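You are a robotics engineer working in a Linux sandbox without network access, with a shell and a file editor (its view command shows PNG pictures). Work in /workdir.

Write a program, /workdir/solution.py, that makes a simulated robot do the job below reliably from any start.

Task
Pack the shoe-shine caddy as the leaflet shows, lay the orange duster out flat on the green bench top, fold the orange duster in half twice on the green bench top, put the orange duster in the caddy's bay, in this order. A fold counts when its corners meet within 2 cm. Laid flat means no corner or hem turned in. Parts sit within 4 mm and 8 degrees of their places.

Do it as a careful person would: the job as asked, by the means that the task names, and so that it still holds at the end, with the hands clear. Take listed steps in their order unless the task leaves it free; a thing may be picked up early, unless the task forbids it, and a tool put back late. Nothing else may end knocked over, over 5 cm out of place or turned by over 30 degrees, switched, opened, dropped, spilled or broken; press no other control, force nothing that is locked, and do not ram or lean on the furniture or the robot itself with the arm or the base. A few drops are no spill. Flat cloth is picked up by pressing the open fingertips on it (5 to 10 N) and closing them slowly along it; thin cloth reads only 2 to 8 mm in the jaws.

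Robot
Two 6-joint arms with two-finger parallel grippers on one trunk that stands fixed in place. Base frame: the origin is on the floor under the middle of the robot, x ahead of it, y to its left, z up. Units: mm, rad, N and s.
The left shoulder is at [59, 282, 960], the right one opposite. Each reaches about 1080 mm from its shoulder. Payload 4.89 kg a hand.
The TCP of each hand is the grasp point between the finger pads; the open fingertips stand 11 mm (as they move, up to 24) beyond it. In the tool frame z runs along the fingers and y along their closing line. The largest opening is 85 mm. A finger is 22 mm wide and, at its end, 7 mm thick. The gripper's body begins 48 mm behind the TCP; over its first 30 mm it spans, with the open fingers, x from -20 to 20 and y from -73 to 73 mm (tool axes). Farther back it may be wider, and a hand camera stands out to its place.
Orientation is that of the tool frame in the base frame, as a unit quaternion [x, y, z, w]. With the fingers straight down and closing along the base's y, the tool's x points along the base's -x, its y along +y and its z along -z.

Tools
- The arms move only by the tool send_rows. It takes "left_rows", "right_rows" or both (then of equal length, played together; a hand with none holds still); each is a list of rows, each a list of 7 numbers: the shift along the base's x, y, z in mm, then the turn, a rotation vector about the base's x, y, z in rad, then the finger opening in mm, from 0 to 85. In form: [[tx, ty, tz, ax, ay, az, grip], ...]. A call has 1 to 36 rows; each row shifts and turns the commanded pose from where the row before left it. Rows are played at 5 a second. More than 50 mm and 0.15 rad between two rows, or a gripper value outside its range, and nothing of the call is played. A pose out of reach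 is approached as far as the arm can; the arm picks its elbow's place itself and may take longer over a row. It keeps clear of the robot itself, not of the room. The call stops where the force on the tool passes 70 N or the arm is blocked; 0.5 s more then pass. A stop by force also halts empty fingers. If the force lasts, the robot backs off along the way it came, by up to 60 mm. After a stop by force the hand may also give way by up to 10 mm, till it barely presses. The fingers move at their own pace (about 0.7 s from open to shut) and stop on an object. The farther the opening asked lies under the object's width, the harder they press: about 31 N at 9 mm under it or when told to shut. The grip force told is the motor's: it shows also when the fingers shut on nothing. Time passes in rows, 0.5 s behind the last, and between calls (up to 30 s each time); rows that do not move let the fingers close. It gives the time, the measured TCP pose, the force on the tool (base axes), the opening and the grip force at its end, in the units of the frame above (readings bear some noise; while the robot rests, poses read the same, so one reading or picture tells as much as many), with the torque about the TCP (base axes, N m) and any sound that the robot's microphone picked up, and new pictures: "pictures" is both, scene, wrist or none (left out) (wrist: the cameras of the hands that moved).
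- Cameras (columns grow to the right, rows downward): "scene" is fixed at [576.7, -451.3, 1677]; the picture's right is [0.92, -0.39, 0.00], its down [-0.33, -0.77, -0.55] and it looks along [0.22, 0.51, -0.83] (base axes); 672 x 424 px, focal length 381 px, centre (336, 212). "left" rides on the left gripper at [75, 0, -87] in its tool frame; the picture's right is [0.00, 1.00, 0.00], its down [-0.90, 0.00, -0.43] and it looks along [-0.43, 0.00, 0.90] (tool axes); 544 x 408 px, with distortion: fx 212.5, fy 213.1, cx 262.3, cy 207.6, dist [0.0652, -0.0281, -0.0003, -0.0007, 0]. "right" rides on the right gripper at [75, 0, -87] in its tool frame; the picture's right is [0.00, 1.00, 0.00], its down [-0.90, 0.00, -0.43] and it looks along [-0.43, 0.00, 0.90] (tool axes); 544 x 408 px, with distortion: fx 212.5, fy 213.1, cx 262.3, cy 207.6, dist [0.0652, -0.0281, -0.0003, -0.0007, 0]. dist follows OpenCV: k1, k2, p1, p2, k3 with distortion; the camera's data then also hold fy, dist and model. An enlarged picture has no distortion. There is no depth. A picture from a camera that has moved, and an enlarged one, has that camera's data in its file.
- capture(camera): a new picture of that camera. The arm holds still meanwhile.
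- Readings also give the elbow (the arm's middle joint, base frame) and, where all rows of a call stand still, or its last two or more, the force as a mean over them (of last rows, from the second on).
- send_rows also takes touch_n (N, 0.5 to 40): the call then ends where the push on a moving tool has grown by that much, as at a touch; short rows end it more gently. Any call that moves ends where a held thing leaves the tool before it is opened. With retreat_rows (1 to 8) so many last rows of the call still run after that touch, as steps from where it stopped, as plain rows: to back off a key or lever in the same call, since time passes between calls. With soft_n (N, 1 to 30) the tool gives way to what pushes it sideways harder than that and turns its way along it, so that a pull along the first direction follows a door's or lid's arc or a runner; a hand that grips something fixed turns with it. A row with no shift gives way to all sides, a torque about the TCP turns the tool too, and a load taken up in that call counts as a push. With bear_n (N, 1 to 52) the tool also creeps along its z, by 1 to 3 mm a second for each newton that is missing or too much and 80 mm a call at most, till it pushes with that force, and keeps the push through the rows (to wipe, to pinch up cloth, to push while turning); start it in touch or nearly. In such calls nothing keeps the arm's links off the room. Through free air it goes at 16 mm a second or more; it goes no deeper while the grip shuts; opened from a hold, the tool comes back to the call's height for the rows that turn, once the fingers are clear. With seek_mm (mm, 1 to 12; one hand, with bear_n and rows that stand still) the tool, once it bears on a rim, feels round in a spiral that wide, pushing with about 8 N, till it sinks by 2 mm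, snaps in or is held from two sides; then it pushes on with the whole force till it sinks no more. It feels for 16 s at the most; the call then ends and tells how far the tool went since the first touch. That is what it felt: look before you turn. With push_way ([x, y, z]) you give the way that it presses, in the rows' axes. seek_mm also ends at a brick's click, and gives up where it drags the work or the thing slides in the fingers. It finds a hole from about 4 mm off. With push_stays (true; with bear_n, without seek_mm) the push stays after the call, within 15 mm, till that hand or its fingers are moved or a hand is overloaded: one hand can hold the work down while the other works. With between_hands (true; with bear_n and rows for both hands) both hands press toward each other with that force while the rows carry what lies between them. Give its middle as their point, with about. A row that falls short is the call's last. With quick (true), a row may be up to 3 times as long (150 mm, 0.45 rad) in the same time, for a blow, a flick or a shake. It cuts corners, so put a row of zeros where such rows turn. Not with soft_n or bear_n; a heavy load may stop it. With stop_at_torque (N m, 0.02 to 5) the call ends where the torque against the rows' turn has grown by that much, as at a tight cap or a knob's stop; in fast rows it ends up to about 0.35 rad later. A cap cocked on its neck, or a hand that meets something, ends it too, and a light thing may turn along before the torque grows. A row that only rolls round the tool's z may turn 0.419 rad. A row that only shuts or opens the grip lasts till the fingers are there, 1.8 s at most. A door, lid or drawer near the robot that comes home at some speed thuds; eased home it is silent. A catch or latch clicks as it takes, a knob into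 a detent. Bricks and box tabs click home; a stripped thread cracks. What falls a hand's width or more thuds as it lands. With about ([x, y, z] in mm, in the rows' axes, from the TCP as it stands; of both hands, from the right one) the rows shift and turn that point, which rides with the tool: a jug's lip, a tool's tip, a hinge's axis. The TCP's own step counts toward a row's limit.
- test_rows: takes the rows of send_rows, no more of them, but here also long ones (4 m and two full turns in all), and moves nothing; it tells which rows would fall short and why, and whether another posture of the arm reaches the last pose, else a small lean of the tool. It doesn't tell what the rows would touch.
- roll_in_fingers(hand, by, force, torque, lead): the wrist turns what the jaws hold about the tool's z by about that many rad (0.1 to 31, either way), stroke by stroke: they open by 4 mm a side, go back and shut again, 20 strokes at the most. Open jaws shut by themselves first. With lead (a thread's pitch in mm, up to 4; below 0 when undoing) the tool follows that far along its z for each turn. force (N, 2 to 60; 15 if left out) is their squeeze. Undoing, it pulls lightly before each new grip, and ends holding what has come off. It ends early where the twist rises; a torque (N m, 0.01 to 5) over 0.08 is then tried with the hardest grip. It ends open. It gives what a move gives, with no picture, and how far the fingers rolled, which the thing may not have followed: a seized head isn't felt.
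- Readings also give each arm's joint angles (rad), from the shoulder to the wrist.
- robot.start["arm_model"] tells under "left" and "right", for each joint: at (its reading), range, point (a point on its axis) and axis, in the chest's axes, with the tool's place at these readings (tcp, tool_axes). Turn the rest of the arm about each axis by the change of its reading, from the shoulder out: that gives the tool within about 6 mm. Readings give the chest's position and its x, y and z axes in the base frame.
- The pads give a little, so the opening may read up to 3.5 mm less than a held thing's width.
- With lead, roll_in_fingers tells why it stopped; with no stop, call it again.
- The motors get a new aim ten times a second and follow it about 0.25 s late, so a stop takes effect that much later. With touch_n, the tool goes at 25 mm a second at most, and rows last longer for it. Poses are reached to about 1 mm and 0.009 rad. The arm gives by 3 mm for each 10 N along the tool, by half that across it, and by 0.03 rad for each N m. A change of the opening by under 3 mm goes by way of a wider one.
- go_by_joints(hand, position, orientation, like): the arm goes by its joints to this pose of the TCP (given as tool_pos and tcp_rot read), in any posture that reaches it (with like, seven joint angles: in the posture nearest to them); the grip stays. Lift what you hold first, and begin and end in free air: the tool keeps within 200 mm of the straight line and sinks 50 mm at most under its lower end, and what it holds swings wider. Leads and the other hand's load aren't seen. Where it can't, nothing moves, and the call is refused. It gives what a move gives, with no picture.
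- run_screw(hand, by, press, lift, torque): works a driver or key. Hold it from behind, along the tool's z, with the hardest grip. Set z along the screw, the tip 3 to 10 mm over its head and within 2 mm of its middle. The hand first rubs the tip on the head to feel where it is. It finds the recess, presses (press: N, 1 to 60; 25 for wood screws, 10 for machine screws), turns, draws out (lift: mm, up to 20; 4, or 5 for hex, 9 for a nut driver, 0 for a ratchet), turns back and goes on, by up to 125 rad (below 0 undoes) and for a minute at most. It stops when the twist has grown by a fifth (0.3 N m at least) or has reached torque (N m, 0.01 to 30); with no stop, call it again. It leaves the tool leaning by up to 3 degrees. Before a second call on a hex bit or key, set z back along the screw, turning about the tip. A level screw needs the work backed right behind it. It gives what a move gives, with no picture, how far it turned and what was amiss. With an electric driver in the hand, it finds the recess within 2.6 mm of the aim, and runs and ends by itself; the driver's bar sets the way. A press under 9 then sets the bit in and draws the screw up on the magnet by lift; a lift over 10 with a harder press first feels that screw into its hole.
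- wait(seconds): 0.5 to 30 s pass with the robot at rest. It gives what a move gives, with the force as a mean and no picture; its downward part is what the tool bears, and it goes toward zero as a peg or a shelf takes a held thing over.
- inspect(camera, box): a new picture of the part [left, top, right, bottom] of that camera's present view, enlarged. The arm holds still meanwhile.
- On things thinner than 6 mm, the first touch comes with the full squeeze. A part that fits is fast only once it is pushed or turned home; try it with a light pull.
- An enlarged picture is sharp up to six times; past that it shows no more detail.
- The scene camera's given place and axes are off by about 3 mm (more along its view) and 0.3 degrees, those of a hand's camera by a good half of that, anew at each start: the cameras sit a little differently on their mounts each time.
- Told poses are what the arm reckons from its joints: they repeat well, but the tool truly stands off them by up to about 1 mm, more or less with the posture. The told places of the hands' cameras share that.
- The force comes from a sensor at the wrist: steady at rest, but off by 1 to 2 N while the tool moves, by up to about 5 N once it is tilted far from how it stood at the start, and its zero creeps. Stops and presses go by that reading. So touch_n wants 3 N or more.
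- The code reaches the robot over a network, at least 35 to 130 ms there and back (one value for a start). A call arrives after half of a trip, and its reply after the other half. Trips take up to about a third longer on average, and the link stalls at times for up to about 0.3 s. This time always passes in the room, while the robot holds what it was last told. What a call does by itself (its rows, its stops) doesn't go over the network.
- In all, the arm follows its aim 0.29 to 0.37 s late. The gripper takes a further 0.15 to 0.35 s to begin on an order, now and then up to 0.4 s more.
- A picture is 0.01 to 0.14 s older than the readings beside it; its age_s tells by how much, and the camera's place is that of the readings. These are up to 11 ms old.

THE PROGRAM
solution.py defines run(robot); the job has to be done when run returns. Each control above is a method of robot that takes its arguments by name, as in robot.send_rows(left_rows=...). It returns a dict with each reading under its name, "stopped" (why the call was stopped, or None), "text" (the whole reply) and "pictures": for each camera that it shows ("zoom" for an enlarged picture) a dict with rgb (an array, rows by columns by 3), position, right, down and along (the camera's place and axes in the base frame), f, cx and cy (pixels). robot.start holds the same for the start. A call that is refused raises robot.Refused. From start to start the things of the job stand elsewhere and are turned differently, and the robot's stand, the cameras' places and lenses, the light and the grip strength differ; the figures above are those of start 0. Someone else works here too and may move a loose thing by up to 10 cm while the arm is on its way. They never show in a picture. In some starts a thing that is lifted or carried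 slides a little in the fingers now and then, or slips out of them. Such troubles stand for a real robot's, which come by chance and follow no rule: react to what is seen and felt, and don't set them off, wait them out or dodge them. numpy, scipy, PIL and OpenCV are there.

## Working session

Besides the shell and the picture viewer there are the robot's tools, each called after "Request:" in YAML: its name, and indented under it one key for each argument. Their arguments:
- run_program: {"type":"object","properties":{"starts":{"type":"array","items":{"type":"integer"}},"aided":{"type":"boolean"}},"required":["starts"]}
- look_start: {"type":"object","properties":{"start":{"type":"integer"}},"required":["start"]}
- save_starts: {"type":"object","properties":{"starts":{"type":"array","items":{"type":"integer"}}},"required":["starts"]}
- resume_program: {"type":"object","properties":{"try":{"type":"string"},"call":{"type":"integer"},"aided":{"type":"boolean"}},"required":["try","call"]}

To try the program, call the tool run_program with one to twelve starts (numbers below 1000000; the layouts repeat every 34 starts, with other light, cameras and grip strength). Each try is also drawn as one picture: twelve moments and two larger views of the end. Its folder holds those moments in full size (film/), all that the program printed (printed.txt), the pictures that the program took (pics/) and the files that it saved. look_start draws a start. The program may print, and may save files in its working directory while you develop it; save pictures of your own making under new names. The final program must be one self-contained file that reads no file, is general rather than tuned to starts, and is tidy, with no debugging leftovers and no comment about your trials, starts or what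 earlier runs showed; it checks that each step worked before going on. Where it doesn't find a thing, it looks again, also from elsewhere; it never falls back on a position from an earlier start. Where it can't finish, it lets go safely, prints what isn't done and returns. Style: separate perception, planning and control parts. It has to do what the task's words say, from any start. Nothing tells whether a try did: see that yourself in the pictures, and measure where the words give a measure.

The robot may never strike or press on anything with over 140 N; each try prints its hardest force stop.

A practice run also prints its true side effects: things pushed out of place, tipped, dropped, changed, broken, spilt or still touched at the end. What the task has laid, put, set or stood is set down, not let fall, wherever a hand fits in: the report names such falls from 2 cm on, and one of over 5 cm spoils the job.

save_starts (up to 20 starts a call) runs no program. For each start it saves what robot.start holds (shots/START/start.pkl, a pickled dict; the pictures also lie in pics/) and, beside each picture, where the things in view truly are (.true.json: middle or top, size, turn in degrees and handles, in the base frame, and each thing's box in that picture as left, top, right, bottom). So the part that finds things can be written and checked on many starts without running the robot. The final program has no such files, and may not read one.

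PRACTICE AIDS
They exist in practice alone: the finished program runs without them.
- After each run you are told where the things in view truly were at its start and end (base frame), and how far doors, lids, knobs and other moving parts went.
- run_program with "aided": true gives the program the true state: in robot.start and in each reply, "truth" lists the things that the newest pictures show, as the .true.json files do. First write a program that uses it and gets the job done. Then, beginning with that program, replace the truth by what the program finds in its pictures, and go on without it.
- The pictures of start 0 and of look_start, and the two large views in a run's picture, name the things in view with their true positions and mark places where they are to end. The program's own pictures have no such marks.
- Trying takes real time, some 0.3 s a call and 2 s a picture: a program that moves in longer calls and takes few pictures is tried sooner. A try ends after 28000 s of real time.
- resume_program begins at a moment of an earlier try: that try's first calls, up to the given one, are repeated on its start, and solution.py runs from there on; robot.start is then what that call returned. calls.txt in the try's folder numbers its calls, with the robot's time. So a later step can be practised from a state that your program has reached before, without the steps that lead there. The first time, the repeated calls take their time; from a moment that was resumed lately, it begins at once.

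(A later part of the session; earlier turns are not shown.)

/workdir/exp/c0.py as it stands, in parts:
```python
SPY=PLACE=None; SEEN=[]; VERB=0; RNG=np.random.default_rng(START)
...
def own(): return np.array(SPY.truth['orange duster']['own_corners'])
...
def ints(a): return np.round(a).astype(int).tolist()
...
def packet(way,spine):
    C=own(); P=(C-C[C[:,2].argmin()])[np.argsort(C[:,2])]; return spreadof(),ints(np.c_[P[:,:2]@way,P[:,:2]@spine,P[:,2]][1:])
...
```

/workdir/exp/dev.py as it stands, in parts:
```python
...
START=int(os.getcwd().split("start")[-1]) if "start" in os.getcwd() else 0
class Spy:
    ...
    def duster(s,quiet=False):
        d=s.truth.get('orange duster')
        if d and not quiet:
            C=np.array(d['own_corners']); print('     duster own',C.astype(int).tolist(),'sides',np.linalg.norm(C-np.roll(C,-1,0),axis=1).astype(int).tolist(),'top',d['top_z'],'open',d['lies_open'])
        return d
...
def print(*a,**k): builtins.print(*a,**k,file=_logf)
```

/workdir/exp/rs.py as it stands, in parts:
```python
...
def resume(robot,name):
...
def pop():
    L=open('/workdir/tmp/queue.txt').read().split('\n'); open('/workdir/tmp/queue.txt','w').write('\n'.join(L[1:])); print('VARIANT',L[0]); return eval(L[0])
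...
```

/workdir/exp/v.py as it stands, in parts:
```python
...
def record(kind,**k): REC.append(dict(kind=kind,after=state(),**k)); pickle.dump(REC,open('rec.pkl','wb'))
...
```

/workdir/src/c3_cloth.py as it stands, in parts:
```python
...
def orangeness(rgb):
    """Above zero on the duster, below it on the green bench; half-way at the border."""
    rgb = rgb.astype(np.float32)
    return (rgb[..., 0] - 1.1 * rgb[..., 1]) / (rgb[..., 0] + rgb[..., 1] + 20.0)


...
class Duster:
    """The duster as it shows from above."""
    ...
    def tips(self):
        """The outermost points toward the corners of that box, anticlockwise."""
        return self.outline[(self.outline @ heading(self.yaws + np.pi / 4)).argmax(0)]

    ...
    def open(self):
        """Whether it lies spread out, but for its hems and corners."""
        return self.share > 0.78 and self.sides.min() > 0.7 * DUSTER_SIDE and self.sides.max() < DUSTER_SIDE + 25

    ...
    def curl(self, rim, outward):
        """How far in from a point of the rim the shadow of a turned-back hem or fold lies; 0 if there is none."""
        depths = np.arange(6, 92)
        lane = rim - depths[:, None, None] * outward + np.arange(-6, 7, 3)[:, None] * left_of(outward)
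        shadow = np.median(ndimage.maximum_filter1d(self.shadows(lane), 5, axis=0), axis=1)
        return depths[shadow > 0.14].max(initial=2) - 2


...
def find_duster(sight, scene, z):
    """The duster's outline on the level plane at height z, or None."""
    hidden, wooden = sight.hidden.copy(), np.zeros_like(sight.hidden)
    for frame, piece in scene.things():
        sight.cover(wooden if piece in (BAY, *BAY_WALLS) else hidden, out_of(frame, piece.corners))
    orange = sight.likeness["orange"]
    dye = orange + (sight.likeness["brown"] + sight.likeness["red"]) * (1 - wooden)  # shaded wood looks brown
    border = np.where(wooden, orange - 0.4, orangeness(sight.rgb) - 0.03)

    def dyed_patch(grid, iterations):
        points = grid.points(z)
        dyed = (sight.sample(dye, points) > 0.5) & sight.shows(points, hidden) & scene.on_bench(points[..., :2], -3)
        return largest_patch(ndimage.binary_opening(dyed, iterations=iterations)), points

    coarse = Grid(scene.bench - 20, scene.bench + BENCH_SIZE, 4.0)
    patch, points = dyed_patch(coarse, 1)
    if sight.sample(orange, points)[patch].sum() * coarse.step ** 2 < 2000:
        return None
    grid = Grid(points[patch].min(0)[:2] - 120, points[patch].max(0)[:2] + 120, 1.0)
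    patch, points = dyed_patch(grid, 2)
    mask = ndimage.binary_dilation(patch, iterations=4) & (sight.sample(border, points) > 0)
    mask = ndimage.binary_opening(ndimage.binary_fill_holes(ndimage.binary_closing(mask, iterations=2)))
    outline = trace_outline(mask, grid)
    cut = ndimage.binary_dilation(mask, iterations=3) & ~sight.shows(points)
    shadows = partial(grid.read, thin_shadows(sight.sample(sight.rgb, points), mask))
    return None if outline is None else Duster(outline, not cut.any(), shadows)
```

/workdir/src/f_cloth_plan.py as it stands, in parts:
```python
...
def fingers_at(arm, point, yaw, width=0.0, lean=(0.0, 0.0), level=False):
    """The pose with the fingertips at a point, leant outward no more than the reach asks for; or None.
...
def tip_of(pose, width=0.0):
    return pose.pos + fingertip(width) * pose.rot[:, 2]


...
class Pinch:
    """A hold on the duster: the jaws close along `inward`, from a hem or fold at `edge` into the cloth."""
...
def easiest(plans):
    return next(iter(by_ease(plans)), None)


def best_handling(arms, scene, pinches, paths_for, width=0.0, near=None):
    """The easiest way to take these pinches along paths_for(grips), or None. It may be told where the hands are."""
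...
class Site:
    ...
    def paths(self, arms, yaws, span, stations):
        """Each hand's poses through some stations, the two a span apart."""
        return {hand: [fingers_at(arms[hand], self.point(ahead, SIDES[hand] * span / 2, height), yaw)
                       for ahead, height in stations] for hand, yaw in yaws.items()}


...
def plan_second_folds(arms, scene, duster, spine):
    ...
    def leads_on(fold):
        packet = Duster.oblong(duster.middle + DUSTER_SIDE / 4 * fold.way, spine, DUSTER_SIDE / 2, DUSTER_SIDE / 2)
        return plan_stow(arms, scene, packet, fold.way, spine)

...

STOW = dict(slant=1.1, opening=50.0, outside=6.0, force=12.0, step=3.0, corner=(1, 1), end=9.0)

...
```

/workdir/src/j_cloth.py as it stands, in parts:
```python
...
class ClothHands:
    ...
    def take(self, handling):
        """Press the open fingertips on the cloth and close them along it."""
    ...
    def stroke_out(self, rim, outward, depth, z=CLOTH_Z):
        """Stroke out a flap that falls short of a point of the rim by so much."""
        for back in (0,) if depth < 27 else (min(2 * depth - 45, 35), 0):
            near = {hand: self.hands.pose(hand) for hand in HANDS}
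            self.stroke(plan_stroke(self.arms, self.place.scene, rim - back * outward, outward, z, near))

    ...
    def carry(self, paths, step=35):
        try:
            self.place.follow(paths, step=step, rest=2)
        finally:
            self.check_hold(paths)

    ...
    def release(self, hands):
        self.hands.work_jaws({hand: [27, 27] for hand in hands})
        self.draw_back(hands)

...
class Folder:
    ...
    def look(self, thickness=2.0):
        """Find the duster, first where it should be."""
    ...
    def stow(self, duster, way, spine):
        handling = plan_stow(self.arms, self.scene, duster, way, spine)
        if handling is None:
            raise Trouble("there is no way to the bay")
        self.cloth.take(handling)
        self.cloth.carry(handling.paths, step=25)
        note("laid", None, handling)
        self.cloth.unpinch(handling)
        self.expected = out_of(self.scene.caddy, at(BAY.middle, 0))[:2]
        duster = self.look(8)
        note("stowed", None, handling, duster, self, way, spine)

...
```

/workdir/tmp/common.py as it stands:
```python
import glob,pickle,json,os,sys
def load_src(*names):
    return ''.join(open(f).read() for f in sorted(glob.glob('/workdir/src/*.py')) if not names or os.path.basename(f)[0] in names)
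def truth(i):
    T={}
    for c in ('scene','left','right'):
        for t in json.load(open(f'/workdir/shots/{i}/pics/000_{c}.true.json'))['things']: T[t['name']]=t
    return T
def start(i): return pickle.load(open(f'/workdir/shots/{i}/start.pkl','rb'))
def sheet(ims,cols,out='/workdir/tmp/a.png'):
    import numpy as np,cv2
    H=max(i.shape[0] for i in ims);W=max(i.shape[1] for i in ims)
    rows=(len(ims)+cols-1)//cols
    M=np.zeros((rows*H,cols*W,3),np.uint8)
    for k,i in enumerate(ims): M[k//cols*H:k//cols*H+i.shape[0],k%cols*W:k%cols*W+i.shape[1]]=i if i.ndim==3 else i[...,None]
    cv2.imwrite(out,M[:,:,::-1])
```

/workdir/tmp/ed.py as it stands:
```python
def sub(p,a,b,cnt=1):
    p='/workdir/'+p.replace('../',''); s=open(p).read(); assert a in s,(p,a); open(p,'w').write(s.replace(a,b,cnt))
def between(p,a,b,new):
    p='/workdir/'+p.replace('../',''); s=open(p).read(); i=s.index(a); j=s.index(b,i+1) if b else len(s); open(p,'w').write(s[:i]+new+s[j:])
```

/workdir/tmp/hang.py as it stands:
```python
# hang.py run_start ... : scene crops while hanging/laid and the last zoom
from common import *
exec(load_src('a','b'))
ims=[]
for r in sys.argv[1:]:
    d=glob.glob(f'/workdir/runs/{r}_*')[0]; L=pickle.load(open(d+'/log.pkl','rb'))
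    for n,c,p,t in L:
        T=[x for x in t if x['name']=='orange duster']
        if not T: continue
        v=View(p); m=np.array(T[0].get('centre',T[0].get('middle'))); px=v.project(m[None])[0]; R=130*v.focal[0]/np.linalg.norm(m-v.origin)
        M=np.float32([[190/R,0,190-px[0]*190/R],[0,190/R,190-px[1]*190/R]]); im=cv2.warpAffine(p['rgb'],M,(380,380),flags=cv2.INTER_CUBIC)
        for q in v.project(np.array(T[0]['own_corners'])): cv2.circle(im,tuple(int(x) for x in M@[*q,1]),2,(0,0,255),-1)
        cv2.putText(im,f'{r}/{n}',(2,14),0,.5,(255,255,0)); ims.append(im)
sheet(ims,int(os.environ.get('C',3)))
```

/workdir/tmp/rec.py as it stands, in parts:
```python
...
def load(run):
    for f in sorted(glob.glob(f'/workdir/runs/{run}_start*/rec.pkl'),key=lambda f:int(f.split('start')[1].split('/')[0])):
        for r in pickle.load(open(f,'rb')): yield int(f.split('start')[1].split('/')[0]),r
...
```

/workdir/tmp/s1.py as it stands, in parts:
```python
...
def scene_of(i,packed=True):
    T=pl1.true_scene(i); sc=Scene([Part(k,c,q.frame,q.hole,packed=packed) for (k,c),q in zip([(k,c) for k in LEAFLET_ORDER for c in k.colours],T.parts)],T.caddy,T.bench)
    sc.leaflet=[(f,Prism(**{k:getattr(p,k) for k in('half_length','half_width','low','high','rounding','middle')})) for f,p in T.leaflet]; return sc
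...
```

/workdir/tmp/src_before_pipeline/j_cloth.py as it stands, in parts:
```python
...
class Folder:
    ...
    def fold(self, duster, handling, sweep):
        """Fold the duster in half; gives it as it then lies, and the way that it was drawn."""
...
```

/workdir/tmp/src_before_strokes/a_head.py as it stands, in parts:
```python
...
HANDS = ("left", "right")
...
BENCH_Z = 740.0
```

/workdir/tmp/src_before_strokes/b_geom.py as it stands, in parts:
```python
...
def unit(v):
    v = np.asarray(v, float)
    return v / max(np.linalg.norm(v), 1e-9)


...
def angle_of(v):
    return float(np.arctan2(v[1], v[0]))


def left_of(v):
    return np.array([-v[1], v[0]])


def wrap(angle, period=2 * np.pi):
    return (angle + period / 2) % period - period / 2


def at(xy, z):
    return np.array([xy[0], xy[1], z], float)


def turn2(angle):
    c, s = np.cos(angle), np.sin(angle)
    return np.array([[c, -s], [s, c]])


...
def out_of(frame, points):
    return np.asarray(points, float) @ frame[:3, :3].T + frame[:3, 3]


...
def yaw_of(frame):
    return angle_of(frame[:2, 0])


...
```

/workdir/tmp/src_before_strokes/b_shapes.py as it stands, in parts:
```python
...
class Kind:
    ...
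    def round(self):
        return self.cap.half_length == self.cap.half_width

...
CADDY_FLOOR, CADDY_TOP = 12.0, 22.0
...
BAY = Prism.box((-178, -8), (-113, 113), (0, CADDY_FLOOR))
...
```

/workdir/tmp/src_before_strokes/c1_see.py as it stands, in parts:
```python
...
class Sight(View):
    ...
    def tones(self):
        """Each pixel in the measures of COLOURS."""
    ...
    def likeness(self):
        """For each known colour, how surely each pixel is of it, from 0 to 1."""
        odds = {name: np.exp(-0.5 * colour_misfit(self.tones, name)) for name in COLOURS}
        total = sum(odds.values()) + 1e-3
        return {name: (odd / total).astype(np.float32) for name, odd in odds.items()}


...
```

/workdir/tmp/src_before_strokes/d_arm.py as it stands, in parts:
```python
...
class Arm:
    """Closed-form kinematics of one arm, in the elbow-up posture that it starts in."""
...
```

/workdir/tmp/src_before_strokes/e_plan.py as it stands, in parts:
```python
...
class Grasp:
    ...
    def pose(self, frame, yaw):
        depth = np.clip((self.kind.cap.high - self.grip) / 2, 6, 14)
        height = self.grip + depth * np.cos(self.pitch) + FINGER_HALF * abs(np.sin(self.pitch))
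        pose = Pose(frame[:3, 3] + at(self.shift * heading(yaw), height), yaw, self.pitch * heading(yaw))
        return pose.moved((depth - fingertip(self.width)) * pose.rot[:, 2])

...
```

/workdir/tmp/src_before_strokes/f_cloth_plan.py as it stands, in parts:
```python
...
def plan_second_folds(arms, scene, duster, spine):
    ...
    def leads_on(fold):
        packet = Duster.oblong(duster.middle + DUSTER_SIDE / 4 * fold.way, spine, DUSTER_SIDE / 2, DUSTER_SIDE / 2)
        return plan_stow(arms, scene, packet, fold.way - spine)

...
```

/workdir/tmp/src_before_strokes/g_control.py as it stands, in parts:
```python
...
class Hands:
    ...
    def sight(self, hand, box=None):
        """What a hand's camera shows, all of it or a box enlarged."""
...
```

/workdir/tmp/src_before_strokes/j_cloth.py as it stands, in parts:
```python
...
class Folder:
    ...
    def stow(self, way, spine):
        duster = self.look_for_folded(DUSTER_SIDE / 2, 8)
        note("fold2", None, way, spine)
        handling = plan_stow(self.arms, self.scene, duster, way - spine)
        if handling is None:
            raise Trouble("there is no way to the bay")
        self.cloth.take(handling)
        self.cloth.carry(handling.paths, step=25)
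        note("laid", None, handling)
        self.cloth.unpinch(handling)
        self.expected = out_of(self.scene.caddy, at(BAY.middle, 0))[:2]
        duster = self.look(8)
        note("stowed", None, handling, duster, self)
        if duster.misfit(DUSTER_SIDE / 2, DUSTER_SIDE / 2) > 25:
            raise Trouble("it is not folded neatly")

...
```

View /workdir/tmp/a.png

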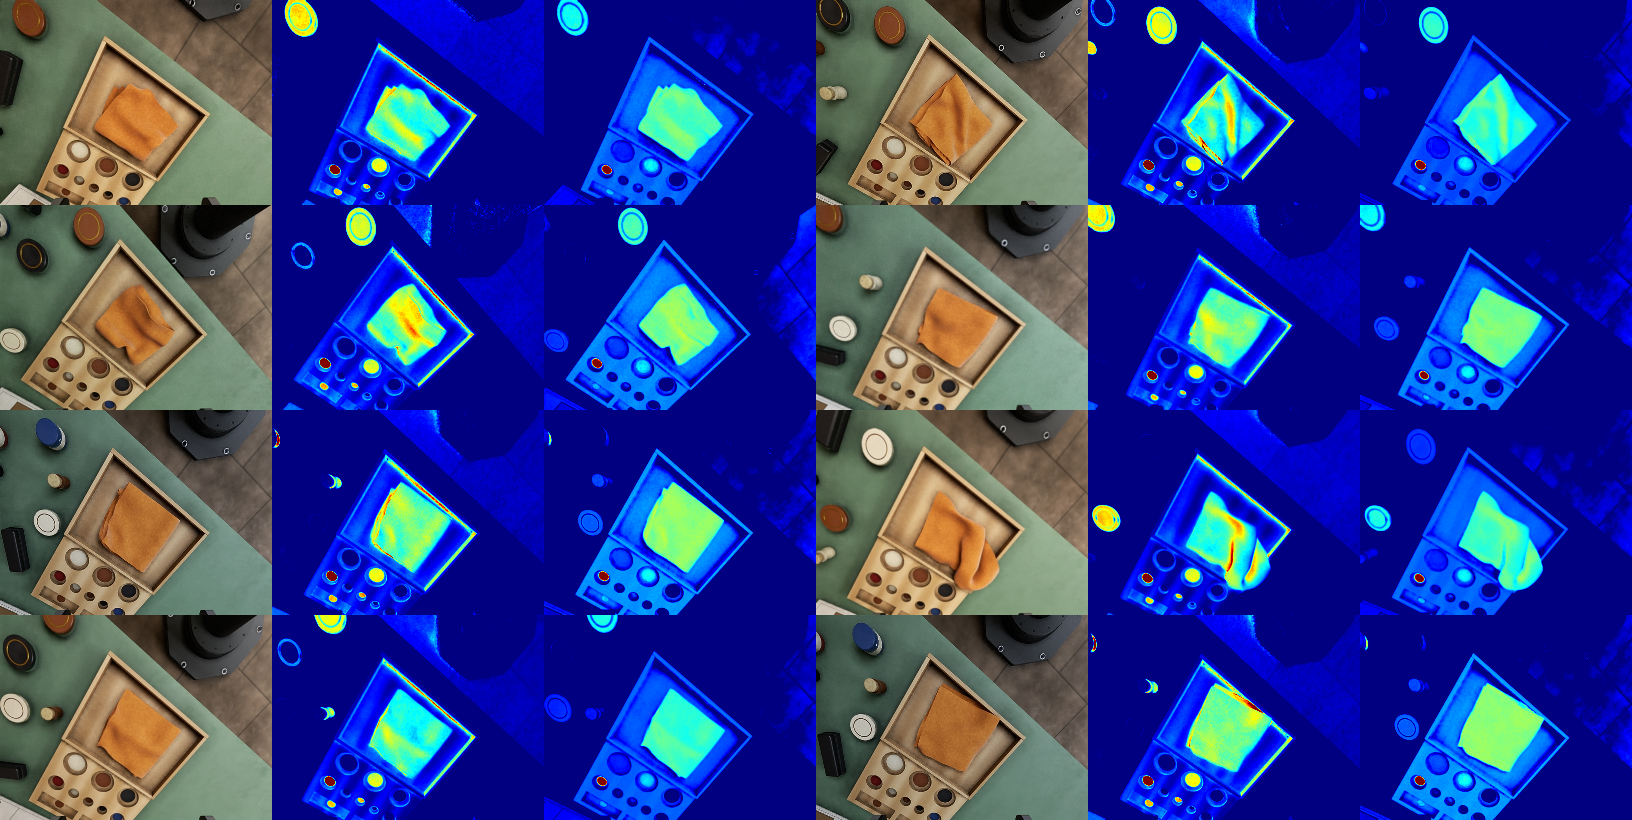

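```bash
cd /workdir/tmp; python3 - <<'E'
from ed import *
between('src/c3_cloth.py','''    orange = sight.likeness["orange"]
    dye =''','    def dyed_patch','''    orange = sight.likeness["orange"]
    if not (orange > 0.7).any():
        return None
    warmth = sight.tones[..., 1] + 0.35 * sight.tones[..., 0]  # the same in light and in shade
    warmer_than_wood = warmth - np.median(warmth[orange > 0.7]) + 0.1
    dye = np.where(wooden, warmer_than_wood > 0, orange + sight.likeness["brown"] + sight.likeness["red"])
    border = np.where(wooden, warmer_than_wood, orangeness(sight.rgb) - 0.03)

''')
between('src/f_cloth_plan.py','STOW = dict(',None,'''STOW = dict(slant=1.0, opening=50.0, outside=6.0, force=12.0, step=3.0, flip=-1, end=12.0, pitch=0.7, short=0.0)


def plan_stow(arms, scene, duster, loose):
    """Pinch the folded duster where its four corners meet, on the side `loose`, carry it to the bay and draw it
    out there, square to the walls. It is turned over by that, so that the tips that the jaws crease lie on top."""
    middle = duster.tips.mean(0)
    tip = duster.tips[(duster.tips @ loose).argmax()]
    pinch = Pinch(tip, unit(middle - tip), STOW["opening"], STOW["outside"], STOW["force"], step=STOW["step"])
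    held = tip + pinch.taken * pinch.inward
    hanging = ((duster.outline - held) @ pinch.inward).max()

    def handling(hand, turn):
        back = STOW["flip"] * turn2(turn) @ pinch.inward
        end = out_of(scene.caddy, at(BAY.middle, 0))[:2] + ((held - middle) @ pinch.inward + STOW["short"]) * back
        draw = [at(end + STOW["slant"] * min(height - STOW["end"], hanging) * back, BENCH_Z + CADDY_FLOOR + height)
                for height in (hanging + 75, hanging + 9, hanging / 2, STOW["end"])]
        lift = [at(held + ahead * pinch.inward, BENCH_Z + z)
                for ahead, z in ((5, 30), (0.3 * hanging, hanging), (0.3 * hanging, hanging + 90))]
        stations = [(point, 0) for point in lift] + [((lift[-1] + draw[0]) / 2, 0.5)] + [(point, 1) for point in draw]
        return best_handling(arms, scene, {hand: pinch}, lambda grips: {
            hand: [fingers_at(arms[hand], point, grips[hand].yaw + share * turn, lean=STOW["pitch"] * share * back)
                   for point, share in stations]})

    turns = wrap(yaw_of(scene.caddy) + np.arange(4) * np.pi / 2 - angle_of(duster.tips[1] - duster.tips[0]))
    return easiest(handling(hand, turn) for hand in HANDS for turn in turns)
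''')
sub('src/f_cloth_plan.py','plan_stow(arms, scene, packet, fold.way, spine)','plan_stow(arms, scene, packet, fold.way - spine)')
sub('src/j_cloth.py','plan_stow(self.arms, self.scene, duster, way, spine)','plan_stow(self.arms, self.scene, duster, way - spine)')
E
cd ..; cat > exp/x1.py <<'E'
def experiment(robot):
    V=pop(); STOW.update(V)
    F=resume(robot,f'067_start{START}'); N={7:109,10:124,16:178,3:185,4:189,14:162,2:198}[START]
    r=[r for r in pickle.load(open(f'/workdir/runs/067_start{START}/rec.pkl','rb')) if r['after']['n']==N][0]
    way,spine=r['way'],r['spine']; o=[x for x in pickle.load(open(f'/workdir/runs/067_start{START}/seen.pkl','rb')) if x[0]==N][0][1]
    d=Duster(o); CUR['w']=0
    hd=plan_stow(F.arms,F.scene,d,way-spine); (h,p),=hd.pinches.items(); C=F.cloth
    C.take(hd); C.carry({h:hd.paths[h][:6]},step=25); SPY.capture(camera='scene'); print('hang',ints(own()-tip_of(F.hands.pose(h))))
    C.carry({h:hd.paths[h][6:]},step=25)
    C.release([h]); F.expected=out_of(F.scene.caddy,at(BAY.middle,0))[:2]
    out=-STOW['flip']*turn2(hd.paths[h][-1].yaw-hd.grips[h].yaw)@p.inward
    for i in range(3):
        d=F.look(8); record('stow',way=out,corner=V); tip=d.tips[(d.tips@out).argmax()]; o=unit(tip-d.tips.mean(0))
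        far=d.tips[(d.tips@out).argmin()]; rim=far+188*o; print('STOWED',*packet(o,left_of(o)),'curl',d.curl(tip,o),'short',ints((rim-tip)@o),'z',ints(own()[:,2].min()-753))
        if i<2: C.stroke_out(rim,o,max(d.curl(tip,o),0)+(rim-tip)@o,757)
E
printf "dict(pitch=.7)\ndict(pitch=.7)\n" > tmp/queue.txt; ./mk.sh exp/c0.py exp/v.py exp/rs.py exp/x1.py; cat tmp/s7.py
```

```text
built
from s1 import *
for i in map(int,sys.argv[1:]):
    sc=scene_of(i); s=start(i); arms={h:Arm(s,h) for h in HANDS}; t0=time.time()
    dd={**truth(i),**truth(i+34)}['orange duster']; c=np.array(dd['centre'][:2]); site=next(find_sites(arms,sc,c)); t1=time.time()
    d=Duster.oblong(site.middle-15*heading(site.yaw),heading(site.yaw),270,270); out=f'{i} {site.middle.astype(int)} {site.yaw} '
    for p in (0,1):
        STOW['corner']=p; f=plan_first_fold(arms,sc,site,d); out+=f'fold {f and (int(np.degrees(wrap(angle_of(f.way)-site.yaw))),float(round(f.cost,1)))} '
        if f: out+=str([(list(g.grips)[0][0],float(round(g.cost,1))) for g in plan_second_folds(arms,sc,Duster.oblong(d.middle+67*f.way,f.way,135,270),-f.way)])
    b=out_of(sc.caddy,at(BAY.middle,0))[:2]
    out+=''.join('y' if plan_stroke(arms,sc,b+(92 if k%2 else 67)*heading(k*np.pi/4),heading(k*np.pi/4),757) else '-' for k in range(8))
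    print(out,f'{time.time()-t0:.0f}s',flush=True)
```

Request:
resume_program:
  try: "067_start7"
  call: 109
  aided: true

```text
start 7: the program crashed; ended at 247 s after 0 calls; force stops 0; side effects: none; picture: runs/074_start7/film.png
truly, at the start (base frame, mm): black wax tin middle [837.0, -463.0, 753.0], turned -159.0 degrees; brown wax tin middle [562.0, -348.0, 753.0], turned -112.0 degrees; cream wax tin middle [734.0, -258.0, 753.0], turned 116.0 degrees; black dauber middle [832.0, -368.0, 768.0], turned 126.0 degrees; brown dauber middle [544.0, -481.0, 768.0], turned -160.0 degrees; cream dauber middle [617.0, -239.0, 768.0], turned 125.0 degrees; blue cream pot middle [700.0, -456.0, 763.0], turned 93.0 degrees; red cream pot middle [538.0, -425.0, 763.0], turned 82.0 degrees; black buffing brush middle [820.0, -282.0, 758.0], turned -72.0 degrees; brown buffing brush middle [895.0, -339.0, 758.0], turned -90.0 degrees; orange duster middle [666.0, 179.0, 759.0], its own corners [[754.0, 207.0, 745.0], [728.0, 145.0, 742.0], [691.0, 134.0, 754.0], [583.0, 270.0, 750.0]], 30% lying open; green bench top top [830.0, 50.0, 740.0], turned -90.0 degrees; caddy's bay top [602.0, -60.0, 752.0], turned -90.0 degrees; shoe-shine caddy middle [695.0, -60.0, 758.0], turned -90.0 degrees
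truly, at the end (base frame, mm): black wax tin middle [837.0, -463.0, 753.0], turned -159.0 degrees; brown wax tin middle [562.0, -348.0, 753.0], turned -112.0 degrees; cream wax tin middle [734.0, -258.0, 753.0], turned 116.0 degrees; black dauber middle [832.0, -368.0, 768.0], turned 126.0 degrees; brown dauber middle [544.0, -481.0, 768.0], turned -160.0 degrees; cream dauber middle [617.0, -239.0, 768.0], turned 125.0 degrees; blue cream pot middle [700.0, -456.0, 763.0], turned 93.0 degrees; red cream pot middle [538.0, -425.0, 763.0], turned 82.0 degrees; black buffing brush middle [820.0, -282.0, 758.0], turned -72.0 degrees; brown buffing brush middle [895.0, -339.0, 758.0], turned -90.0 degrees; orange duster middle [654.0, 413.0, 744.0], its own corners [[639.0, 504.0, 742.0], [643.0, 502.0, 743.0], [631.0, 493.0, 752.0], [636.0, 502.0, 741.0]], 27% lying open; green bench top top [830.0, 50.0, 740.0], turned -90.0 degrees; caddy's bay top [602.0, -60.0, 752.0], turned -90.0 degrees
Traceback (most recent call last):
  File "solution.py", line 2628, in run
    try: experiment(robot)
         ~~~~~~~~~~^^^^^^^
  File "solution.py", line 2640, in experiment
    hd=plan_stow(F.arms,F.scene,d,way-spine); (h,p),=hd.pinches.items(); C=F.cloth
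                                                     ^^^^^^^^^^
AttributeError: 'NoneType' object has no attribute 'pinches'
```

Request:
resume_program:
  try: "067_start10"
  call: 124
  aided: true

```text
start 10: the program crashed; ended at 269 s after 0 calls; force stops 0; side effects: none; picture: runs/075_start10/film.png
truly, at the start (base frame, mm): black wax tin middle [805.0, -442.0, 753.0], turned 154.0 degrees; brown wax tin middle [693.0, -393.0, 753.0], turned 144.0 degrees; cream wax tin middle [698.0, -171.0, 753.0], turned 87.0 degrees; black dauber middle [673.0, -299.0, 768.0], turned 36.0 degrees; brown dauber middle [613.0, -183.0, 768.0], turned 88.0 degrees; cream dauber middle [884.0, -366.0, 768.0], turned 140.0 degrees; blue cream pot middle [558.0, -225.0, 763.0], turned -58.0 degrees; red cream pot middle [620.0, -315.0, 763.0], turned -85.0 degrees; black buffing brush middle [796.0, -203.0, 758.0], turned -148.0 degrees; brown buffing brush middle [771.0, -303.0, 758.0], turned -15.0 degrees; orange duster middle [632.0, 310.0, 759.0], its own corners [[712.0, 373.0, 754.0], [700.0, 288.0, 753.0], [634.0, 184.0, 744.0], [522.0, 362.0, 748.0]], 34% lying open; green bench top top [830.0, 100.0, 740.0], turned -90.0 degrees; caddy's bay top [602.0, -10.0, 752.0], turned -90.0 degrees; shoe-shine caddy middle [695.0, -10.0, 758.0], turned -90.0 degrees
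truly, at the end (base frame, mm): black wax tin middle [805.0, -442.0, 753.0], turned 154.0 degrees; brown wax tin middle [693.0, -393.0, 753.0], turned 144.0 degrees; cream wax tin middle [698.0, -171.0, 753.0], turned 87.0 degrees; black dauber middle [673.0, -299.0, 768.0], turned 36.0 degrees; brown dauber middle [613.0, -183.0, 768.0], turned 88.0 degrees; cream dauber middle [884.0, -366.0, 768.0], turned 140.0 degrees; blue cream pot middle [558.0, -225.0, 763.0], turned -58.0 degrees; red cream pot middle [620.0, -315.0, 763.0], turned -85.0 degrees; black buffing brush middle [796.0, -203.0, 758.0], turned -148.0 degrees; brown buffing brush middle [771.0, -303.0, 758.0], turned -15.0 degrees; orange duster middle [664.0, 470.0, 744.0], its own corners [[643.0, 560.0, 741.0], [639.0, 550.0, 744.0], [649.0, 559.0, 749.0], [639.0, 556.0, 743.0]], 27% lying open; green bench top top [830.0, 100.0, 740.0], turned -90.0 degrees; caddy's bay top [602.0, -10.0, 752.0], turned -90.0 degrees
Traceback (most recent call last):
  File "solution.py", line 2628, in run
    try: experiment(robot)
         ~~~~~~~~~~^^^^^^^
  File "solution.py", line 2640, in experiment
    hd=plan_stow(F.arms,F.scene,d,way-spine); (h,p),=hd.pinches.items(); C=F.cloth
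                                                     ^^^^^^^^^^
AttributeError: 'NoneType' object has no attribute 'pinches'
```

```bash
cd /workdir; for d in $(ls -d runs/* | tail -2); do echo $d; cat $d/dev.txt; done; cd tmp; C=4 python3 hang.py 074 075
```

```text
runs/074_start7
VARIANT dict(pitch=.7)
real 0.3861968517303467
runs/075_start10
VARIANT dict(pitch=.7)
real 0.4208400249481201Traceback (most recent call last):
  File "/workdir/tmp/hang.py", line 14, in <module>
    sheet(ims,int(os.environ.get('C',3)))
    ~~~~~^^^^^^^^^^^^^^^^^^^^^^^^^^^^^^^^
  File "/workdir/tmp/common.py", line 12, in sheet
    H=max(i.shape[0] for i in ims);W=max(i.shape[1] for i in ims)
ValueError: max() iterable argument is empty
```

View /workdir/tmp/a.png

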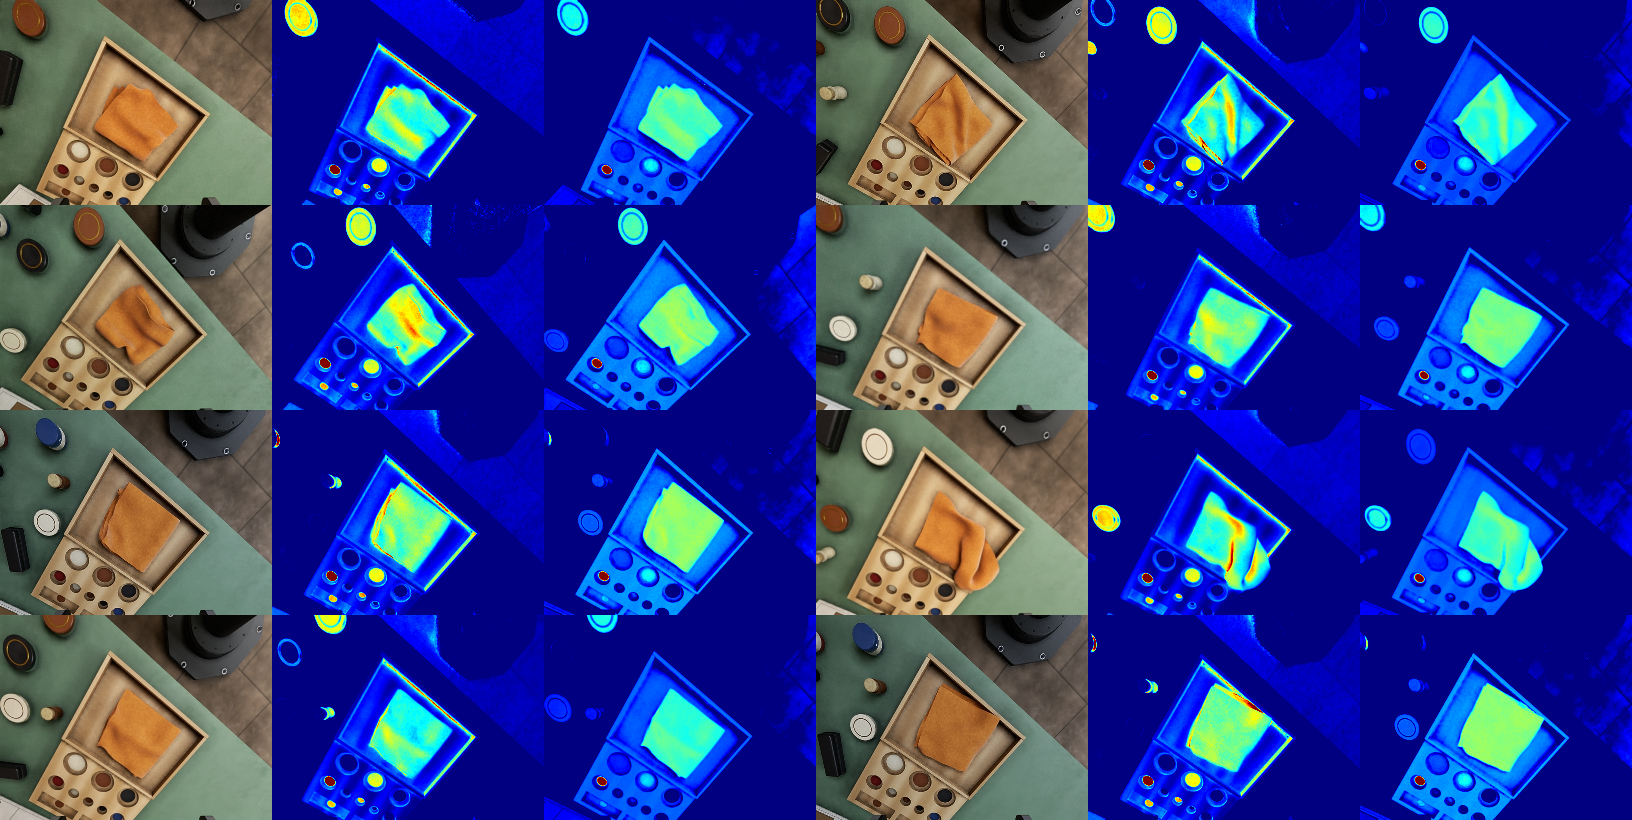

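```bash
cd /workdir/tmp; cat s1.py | head -20; cat > s8.py <<'E'
from s1 import *
for i,N in ((7,109),(10,124),(2,198),(4,189)):
    sc=scene_of(i); s=start(i); arms={h:Arm(s,h) for h in HANDS}
    r=[r for r in pickle.load(open(f'/workdir/runs/067_start{i}/rec.pkl','rb')) if r['after']['n']==N][0]
    d=Duster([x for x in pickle.load(open(f'/workdir/runs/067_start{i}/seen.pkl','rb')) if x[0]==N][0][1]); out=[]
    for p in (0,.3,.45,.6):
      for sh in (0,10):
        STOW.update(pitch=p,short=sh); h=plan_stow(arms,sc,d,r['way']-r['spine']); out.append((p,sh,h and (list(h.grips)[0][0],round(float(h.cost),1))))
    print(i,*out)
E
python3 s8.py
```

```text
from common import *
import time,pl1
exec(load_src())
np.set_printoptions(precision=2,suppress=True,linewidth=200)
def scene_of(i,packed=True):
    T=pl1.true_scene(i); sc=Scene([Part(k,c,q.frame,q.hole,packed=packed) for (k,c),q in zip([(k,c) for k in LEAFLET_ORDER for c in k.colours],T.parts)],T.caddy,T.bench)
    sc.leaflet=[(f,Prism(**{k:getattr(p,k) for k in('half_length','half_width','low','high','rounding','middle')})) for f,p in T.leaflet]; return sc
def rect(c,yaw,a,b):
    r=Prism(a/2,b/2,0,0).rim(0)[:,:2]; r=np.linspace(r,np.roll(r,-1,0),200,endpoint=False).transpose(1,0,2).reshape(-1,2); return Duster(c+r@turn2(yaw).T,True)
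if __name__=='__main__':
  for i in map(int,sys.argv[1:]):
    sc=scene_of(i); s=start(i); arms={h:Arm(s,h) for h in HANDS}; t0=time.time()
    d={**truth(i),**truth(i+34)}['orange duster']; site=next(find_sites(arms,sc,np.array(d['centre'][:2])),None); t1=time.time()
    out=f"{i} {(sc.bench+BENCH_SIZE/2).astype(int)} site {site.middle-sc.caddy[:2,3]} {site.yaw}"
    h=plan_fold(arms,sc,rect(site.middle,site.yaw,270,270),0)
    if h:
        w=h.pinches['left'].inward; out+=f" f1 way {w} cost {h.cost:.1f}"; c=site.middle+w*67
        h=plan_fold(arms,sc,rect(c,angle_of(w),138,270),1)
    if h:
        (hand,p),=h.pinches.items(); out+=f" f2 {hand} {p.inward} {h.cost:.1f}"; c=c+p.inward*67
7 (0, 0, ('l', 0.0)) (0, 10, ('l', 0.0)) (0.3, 0, ('l', 0.1)) (0.3, 10, ('l', 0.1)) (0.45, 0, None) (0.45, 10, None) (0.6, 0, None) (0.6, 10, None)
10 (0, 0, ('l', 0.0)) (0, 10, ('l', 0.0)) (0.3, 0, ('l', 0.1)) (0.3, 10, ('l', 0.1)) (0.45, 0, None) (0.45, 10, None) (0.6, 0, None) (0.6, 10, None)
2 (0, 0, ('l', 0.0)) (0, 10, ('l', 0.0)) (0.3, 0, ('l', 0.1)) (0.3, 10, ('l', 0.1)) (0.45, 0, ('l', 0.6)) (0.45, 10, ('l', 0.4)) (0.6, 0, ('l', 0.7)) (0.6, 10, ('l', 0.6))
4 (0, 0, ('l', 0.0)) (0, 10, ('l', 0.0)) (0.3, 0, ('l', 0.1)) (0.3, 10, ('l', 0.1)) (0.45, 0, None) (0.45, 10, None) (0.6, 0, None) (0.6, 10, None)
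```

```bash
cd /workdir; printf "dict(pitch=.3)\ndict(pitch=.3)\n" > tmp/queue.txt
```

```text
(no output)
```

Request:
resume_program:
  try: "067_start7"
  call: 109
  aided: true

```text
start 7: the program ran to its end; ended at 291 s after 19 calls; force stops 0; side effects: none; picture: runs/076_start7/film.png
truly, at the start (base frame, mm): black wax tin middle [837.0, -463.0, 753.0], turned -159.0 degrees; brown wax tin middle [562.0, -348.0, 753.0], turned -112.0 degrees; cream wax tin middle [734.0, -258.0, 753.0], turned 116.0 degrees; black dauber middle [832.0, -368.0, 768.0], turned 126.0 degrees; brown dauber middle [544.0, -481.0, 768.0], turned -160.0 degrees; cream dauber middle [617.0, -239.0, 768.0], turned 125.0 degrees; blue cream pot middle [700.0, -456.0, 763.0], turned 93.0 degrees; red cream pot middle [538.0, -425.0, 763.0], turned 82.0 degrees; black buffing brush middle [820.0, -282.0, 758.0], turned -72.0 degrees; brown buffing brush middle [895.0, -339.0, 758.0], turned -90.0 degrees; orange duster middle [666.0, 179.0, 759.0], its own corners [[754.0, 207.0, 745.0], [728.0, 145.0, 742.0], [691.0, 134.0, 754.0], [583.0, 270.0, 750.0]], 30% lying open; green bench top top [830.0, 50.0, 740.0], turned -90.0 degrees; caddy's bay top [602.0, -60.0, 752.0], turned -90.0 degrees; shoe-shine caddy middle [695.0, -60.0, 758.0], turned -90.0 degrees
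truly, at the end (base frame, mm): black wax tin middle [837.0, -463.0, 753.0], turned -159.0 degrees; brown wax tin middle [562.0, -348.0, 753.0], turned -112.0 degrees; cream wax tin middle [734.0, -258.0, 753.0], turned 116.0 degrees; black dauber middle [832.0, -368.0, 768.0], turned 126.0 degrees; brown dauber middle [544.0, -481.0, 768.0], turned -160.0 degrees; cream dauber middle [617.0, -239.0, 768.0], turned 125.0 degrees; blue cream pot middle [700.0, -456.0, 763.0], turned 93.0 degrees; black buffing brush middle [820.0, -282.0, 758.0], turned -72.0 degrees; brown buffing brush middle [895.0, -339.0, 758.0], turned -90.0 degrees; orange duster middle [609.0, -52.0, 765.0], its own corners [[548.0, -10.0, 763.0], [553.0, -15.0, 759.0], [531.0, 17.0, 758.0], [562.0, -21.0, 760.0]], 26% lying open; green bench top top [830.0, 50.0, 740.0], turned -90.0 degrees; caddy's bay top [602.0, -60.0, 752.0], turned -90.0 degrees; shoe-shine caddy middle [695.0, -60.0, 758.0], turned -90.0 degrees
```

Request:
resume_program:
  try: "067_start10"
  call: 124
  aided: true

```text
start 10: the program ran to its end; ended at 306 s after 18 calls; force stops 0; side effects: none; picture: runs/077_start10/film.png
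truly, at the start (base frame, mm): black wax tin middle [805.0, -442.0, 753.0], turned 154.0 degrees; brown wax tin middle [693.0, -393.0, 753.0], turned 144.0 degrees; cream wax tin middle [698.0, -171.0, 753.0], turned 87.0 degrees; black dauber middle [673.0, -299.0, 768.0], turned 36.0 degrees; brown dauber middle [613.0, -183.0, 768.0], turned 88.0 degrees; cream dauber middle [884.0, -366.0, 768.0], turned 140.0 degrees; blue cream pot middle [558.0, -225.0, 763.0], turned -58.0 degrees; red cream pot middle [620.0, -315.0, 763.0], turned -85.0 degrees; black buffing brush middle [796.0, -203.0, 758.0], turned -148.0 degrees; brown buffing brush middle [771.0, -303.0, 758.0], turned -15.0 degrees; orange duster middle [632.0, 310.0, 759.0], its own corners [[712.0, 373.0, 754.0], [700.0, 288.0, 753.0], [634.0, 184.0, 744.0], [522.0, 362.0, 748.0]], 34% lying open; green bench top top [830.0, 100.0, 740.0], turned -90.0 degrees; caddy's bay top [602.0, -10.0, 752.0], turned -90.0 degrees; shoe-shine caddy middle [695.0, -10.0, 758.0], turned -90.0 degrees
truly, at the end (base frame, mm): black wax tin middle [805.0, -442.0, 753.0], turned 154.0 degrees; brown wax tin middle [693.0, -393.0, 753.0], turned 144.0 degrees; cream wax tin middle [698.0, -171.0, 753.0], turned 87.0 degrees; black dauber middle [673.0, -299.0, 768.0], turned 36.0 degrees; brown dauber middle [613.0, -183.0, 768.0], turned 88.0 degrees; cream dauber middle [884.0, -366.0, 768.0], turned 140.0 degrees; blue cream pot middle [558.0, -225.0, 763.0], turned -58.0 degrees; red cream pot middle [620.0, -315.0, 763.0], turned -85.0 degrees; black buffing brush middle [796.0, -203.0, 758.0], turned -148.0 degrees; brown buffing brush middle [771.0, -303.0, 758.0], turned -15.0 degrees; orange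 duster middle [603.0, -17.0, 764.0], its own corners [[562.0, 23.0, 758.0], [554.0, 55.0, 765.0], [541.0, 52.0, 759.0], [553.0, 39.0, 758.0]], 25% lying open; green bench top top [830.0, 100.0, 740.0], turned -90.0 degrees; caddy's bay top [602.0, -10.0, 752.0], turned -90.0 degrees; shoe-shine caddy middle [695.0, -10.0, 758.0], turned -90.0 degrees
```

```bash
cd /workdir; for d in $(ls -d runs/* | tail -2); do echo $d; cat $d/dev.txt; done; cd tmp; C=4 python3 hang.py 076 077
```

```text
runs/076_start7
VARIANT dict(pitch=.3)
[7] pinched l:3 w4.0 g33
hang [[-3, 0, 11], [-2, 1, 7], [8, 17, 22], [1, 1, 4]]
[16] seen 0.24/0.26 2:0.8 -:0.3 -:0.1 -:0.1 
STOWED SPREAD 49 xy 49 [[-38, 9, 1], [-49, 7, 2], [-31, 8, 5]] curl 0 short 20 z 5
[18] seen 0.24/0.26 2:0.7 -:0.3 -:0.1 -:0.1 
STOWED SPREAD 49 xy 49 [[-38, 8, 1], [-49, 7, 2], [-31, 8, 5]] curl 0 short 19 z 5
[19] seen 0.24/0.26 2:0.7 -:0.2 -:0.1 -:0.1 
STOWED SPREAD 49 xy 49 [[-38, 9, 1], [-48, 7, 2], [-31, 9, 5]] curl 30 short 20 z 5
real 120.80865693092346
runs/077_start10
VARIANT dict(pitch=.3)
[6] pinched l:3 w3.8 g23
hang [[-2, -4, 0], [3, 7, 11], [-5, 3, 19], [-2, 2, 12]]
[15] seen 0.24/0.25 -:0.7 2:0.2 -:0.2 -:0.1 
STOWED SPREAD 36 xy 36 [[18, -3, 0], [36, -2, 1], [30, -14, 7]] curl 0 short 30 z 5
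[17] seen 0.24/0.25 -:0.6 2:0.2 -:0.2 -:0.1 
STOWED SPREAD 36 xy 36 [[18, -3, 0], [36, -2, 1], [30, -14, 7]] curl 0 short 31 z 5
[18] seen 0.24/0.25 -:0.7 2:0.2 -:0.1 -:0.1 
STOWED SPREAD 36 xy 36 [[18, -3, 0], [36, -2, 1], [30, -14, 7]] curl 0 short 30 z 5
real 70.89025616645813
```

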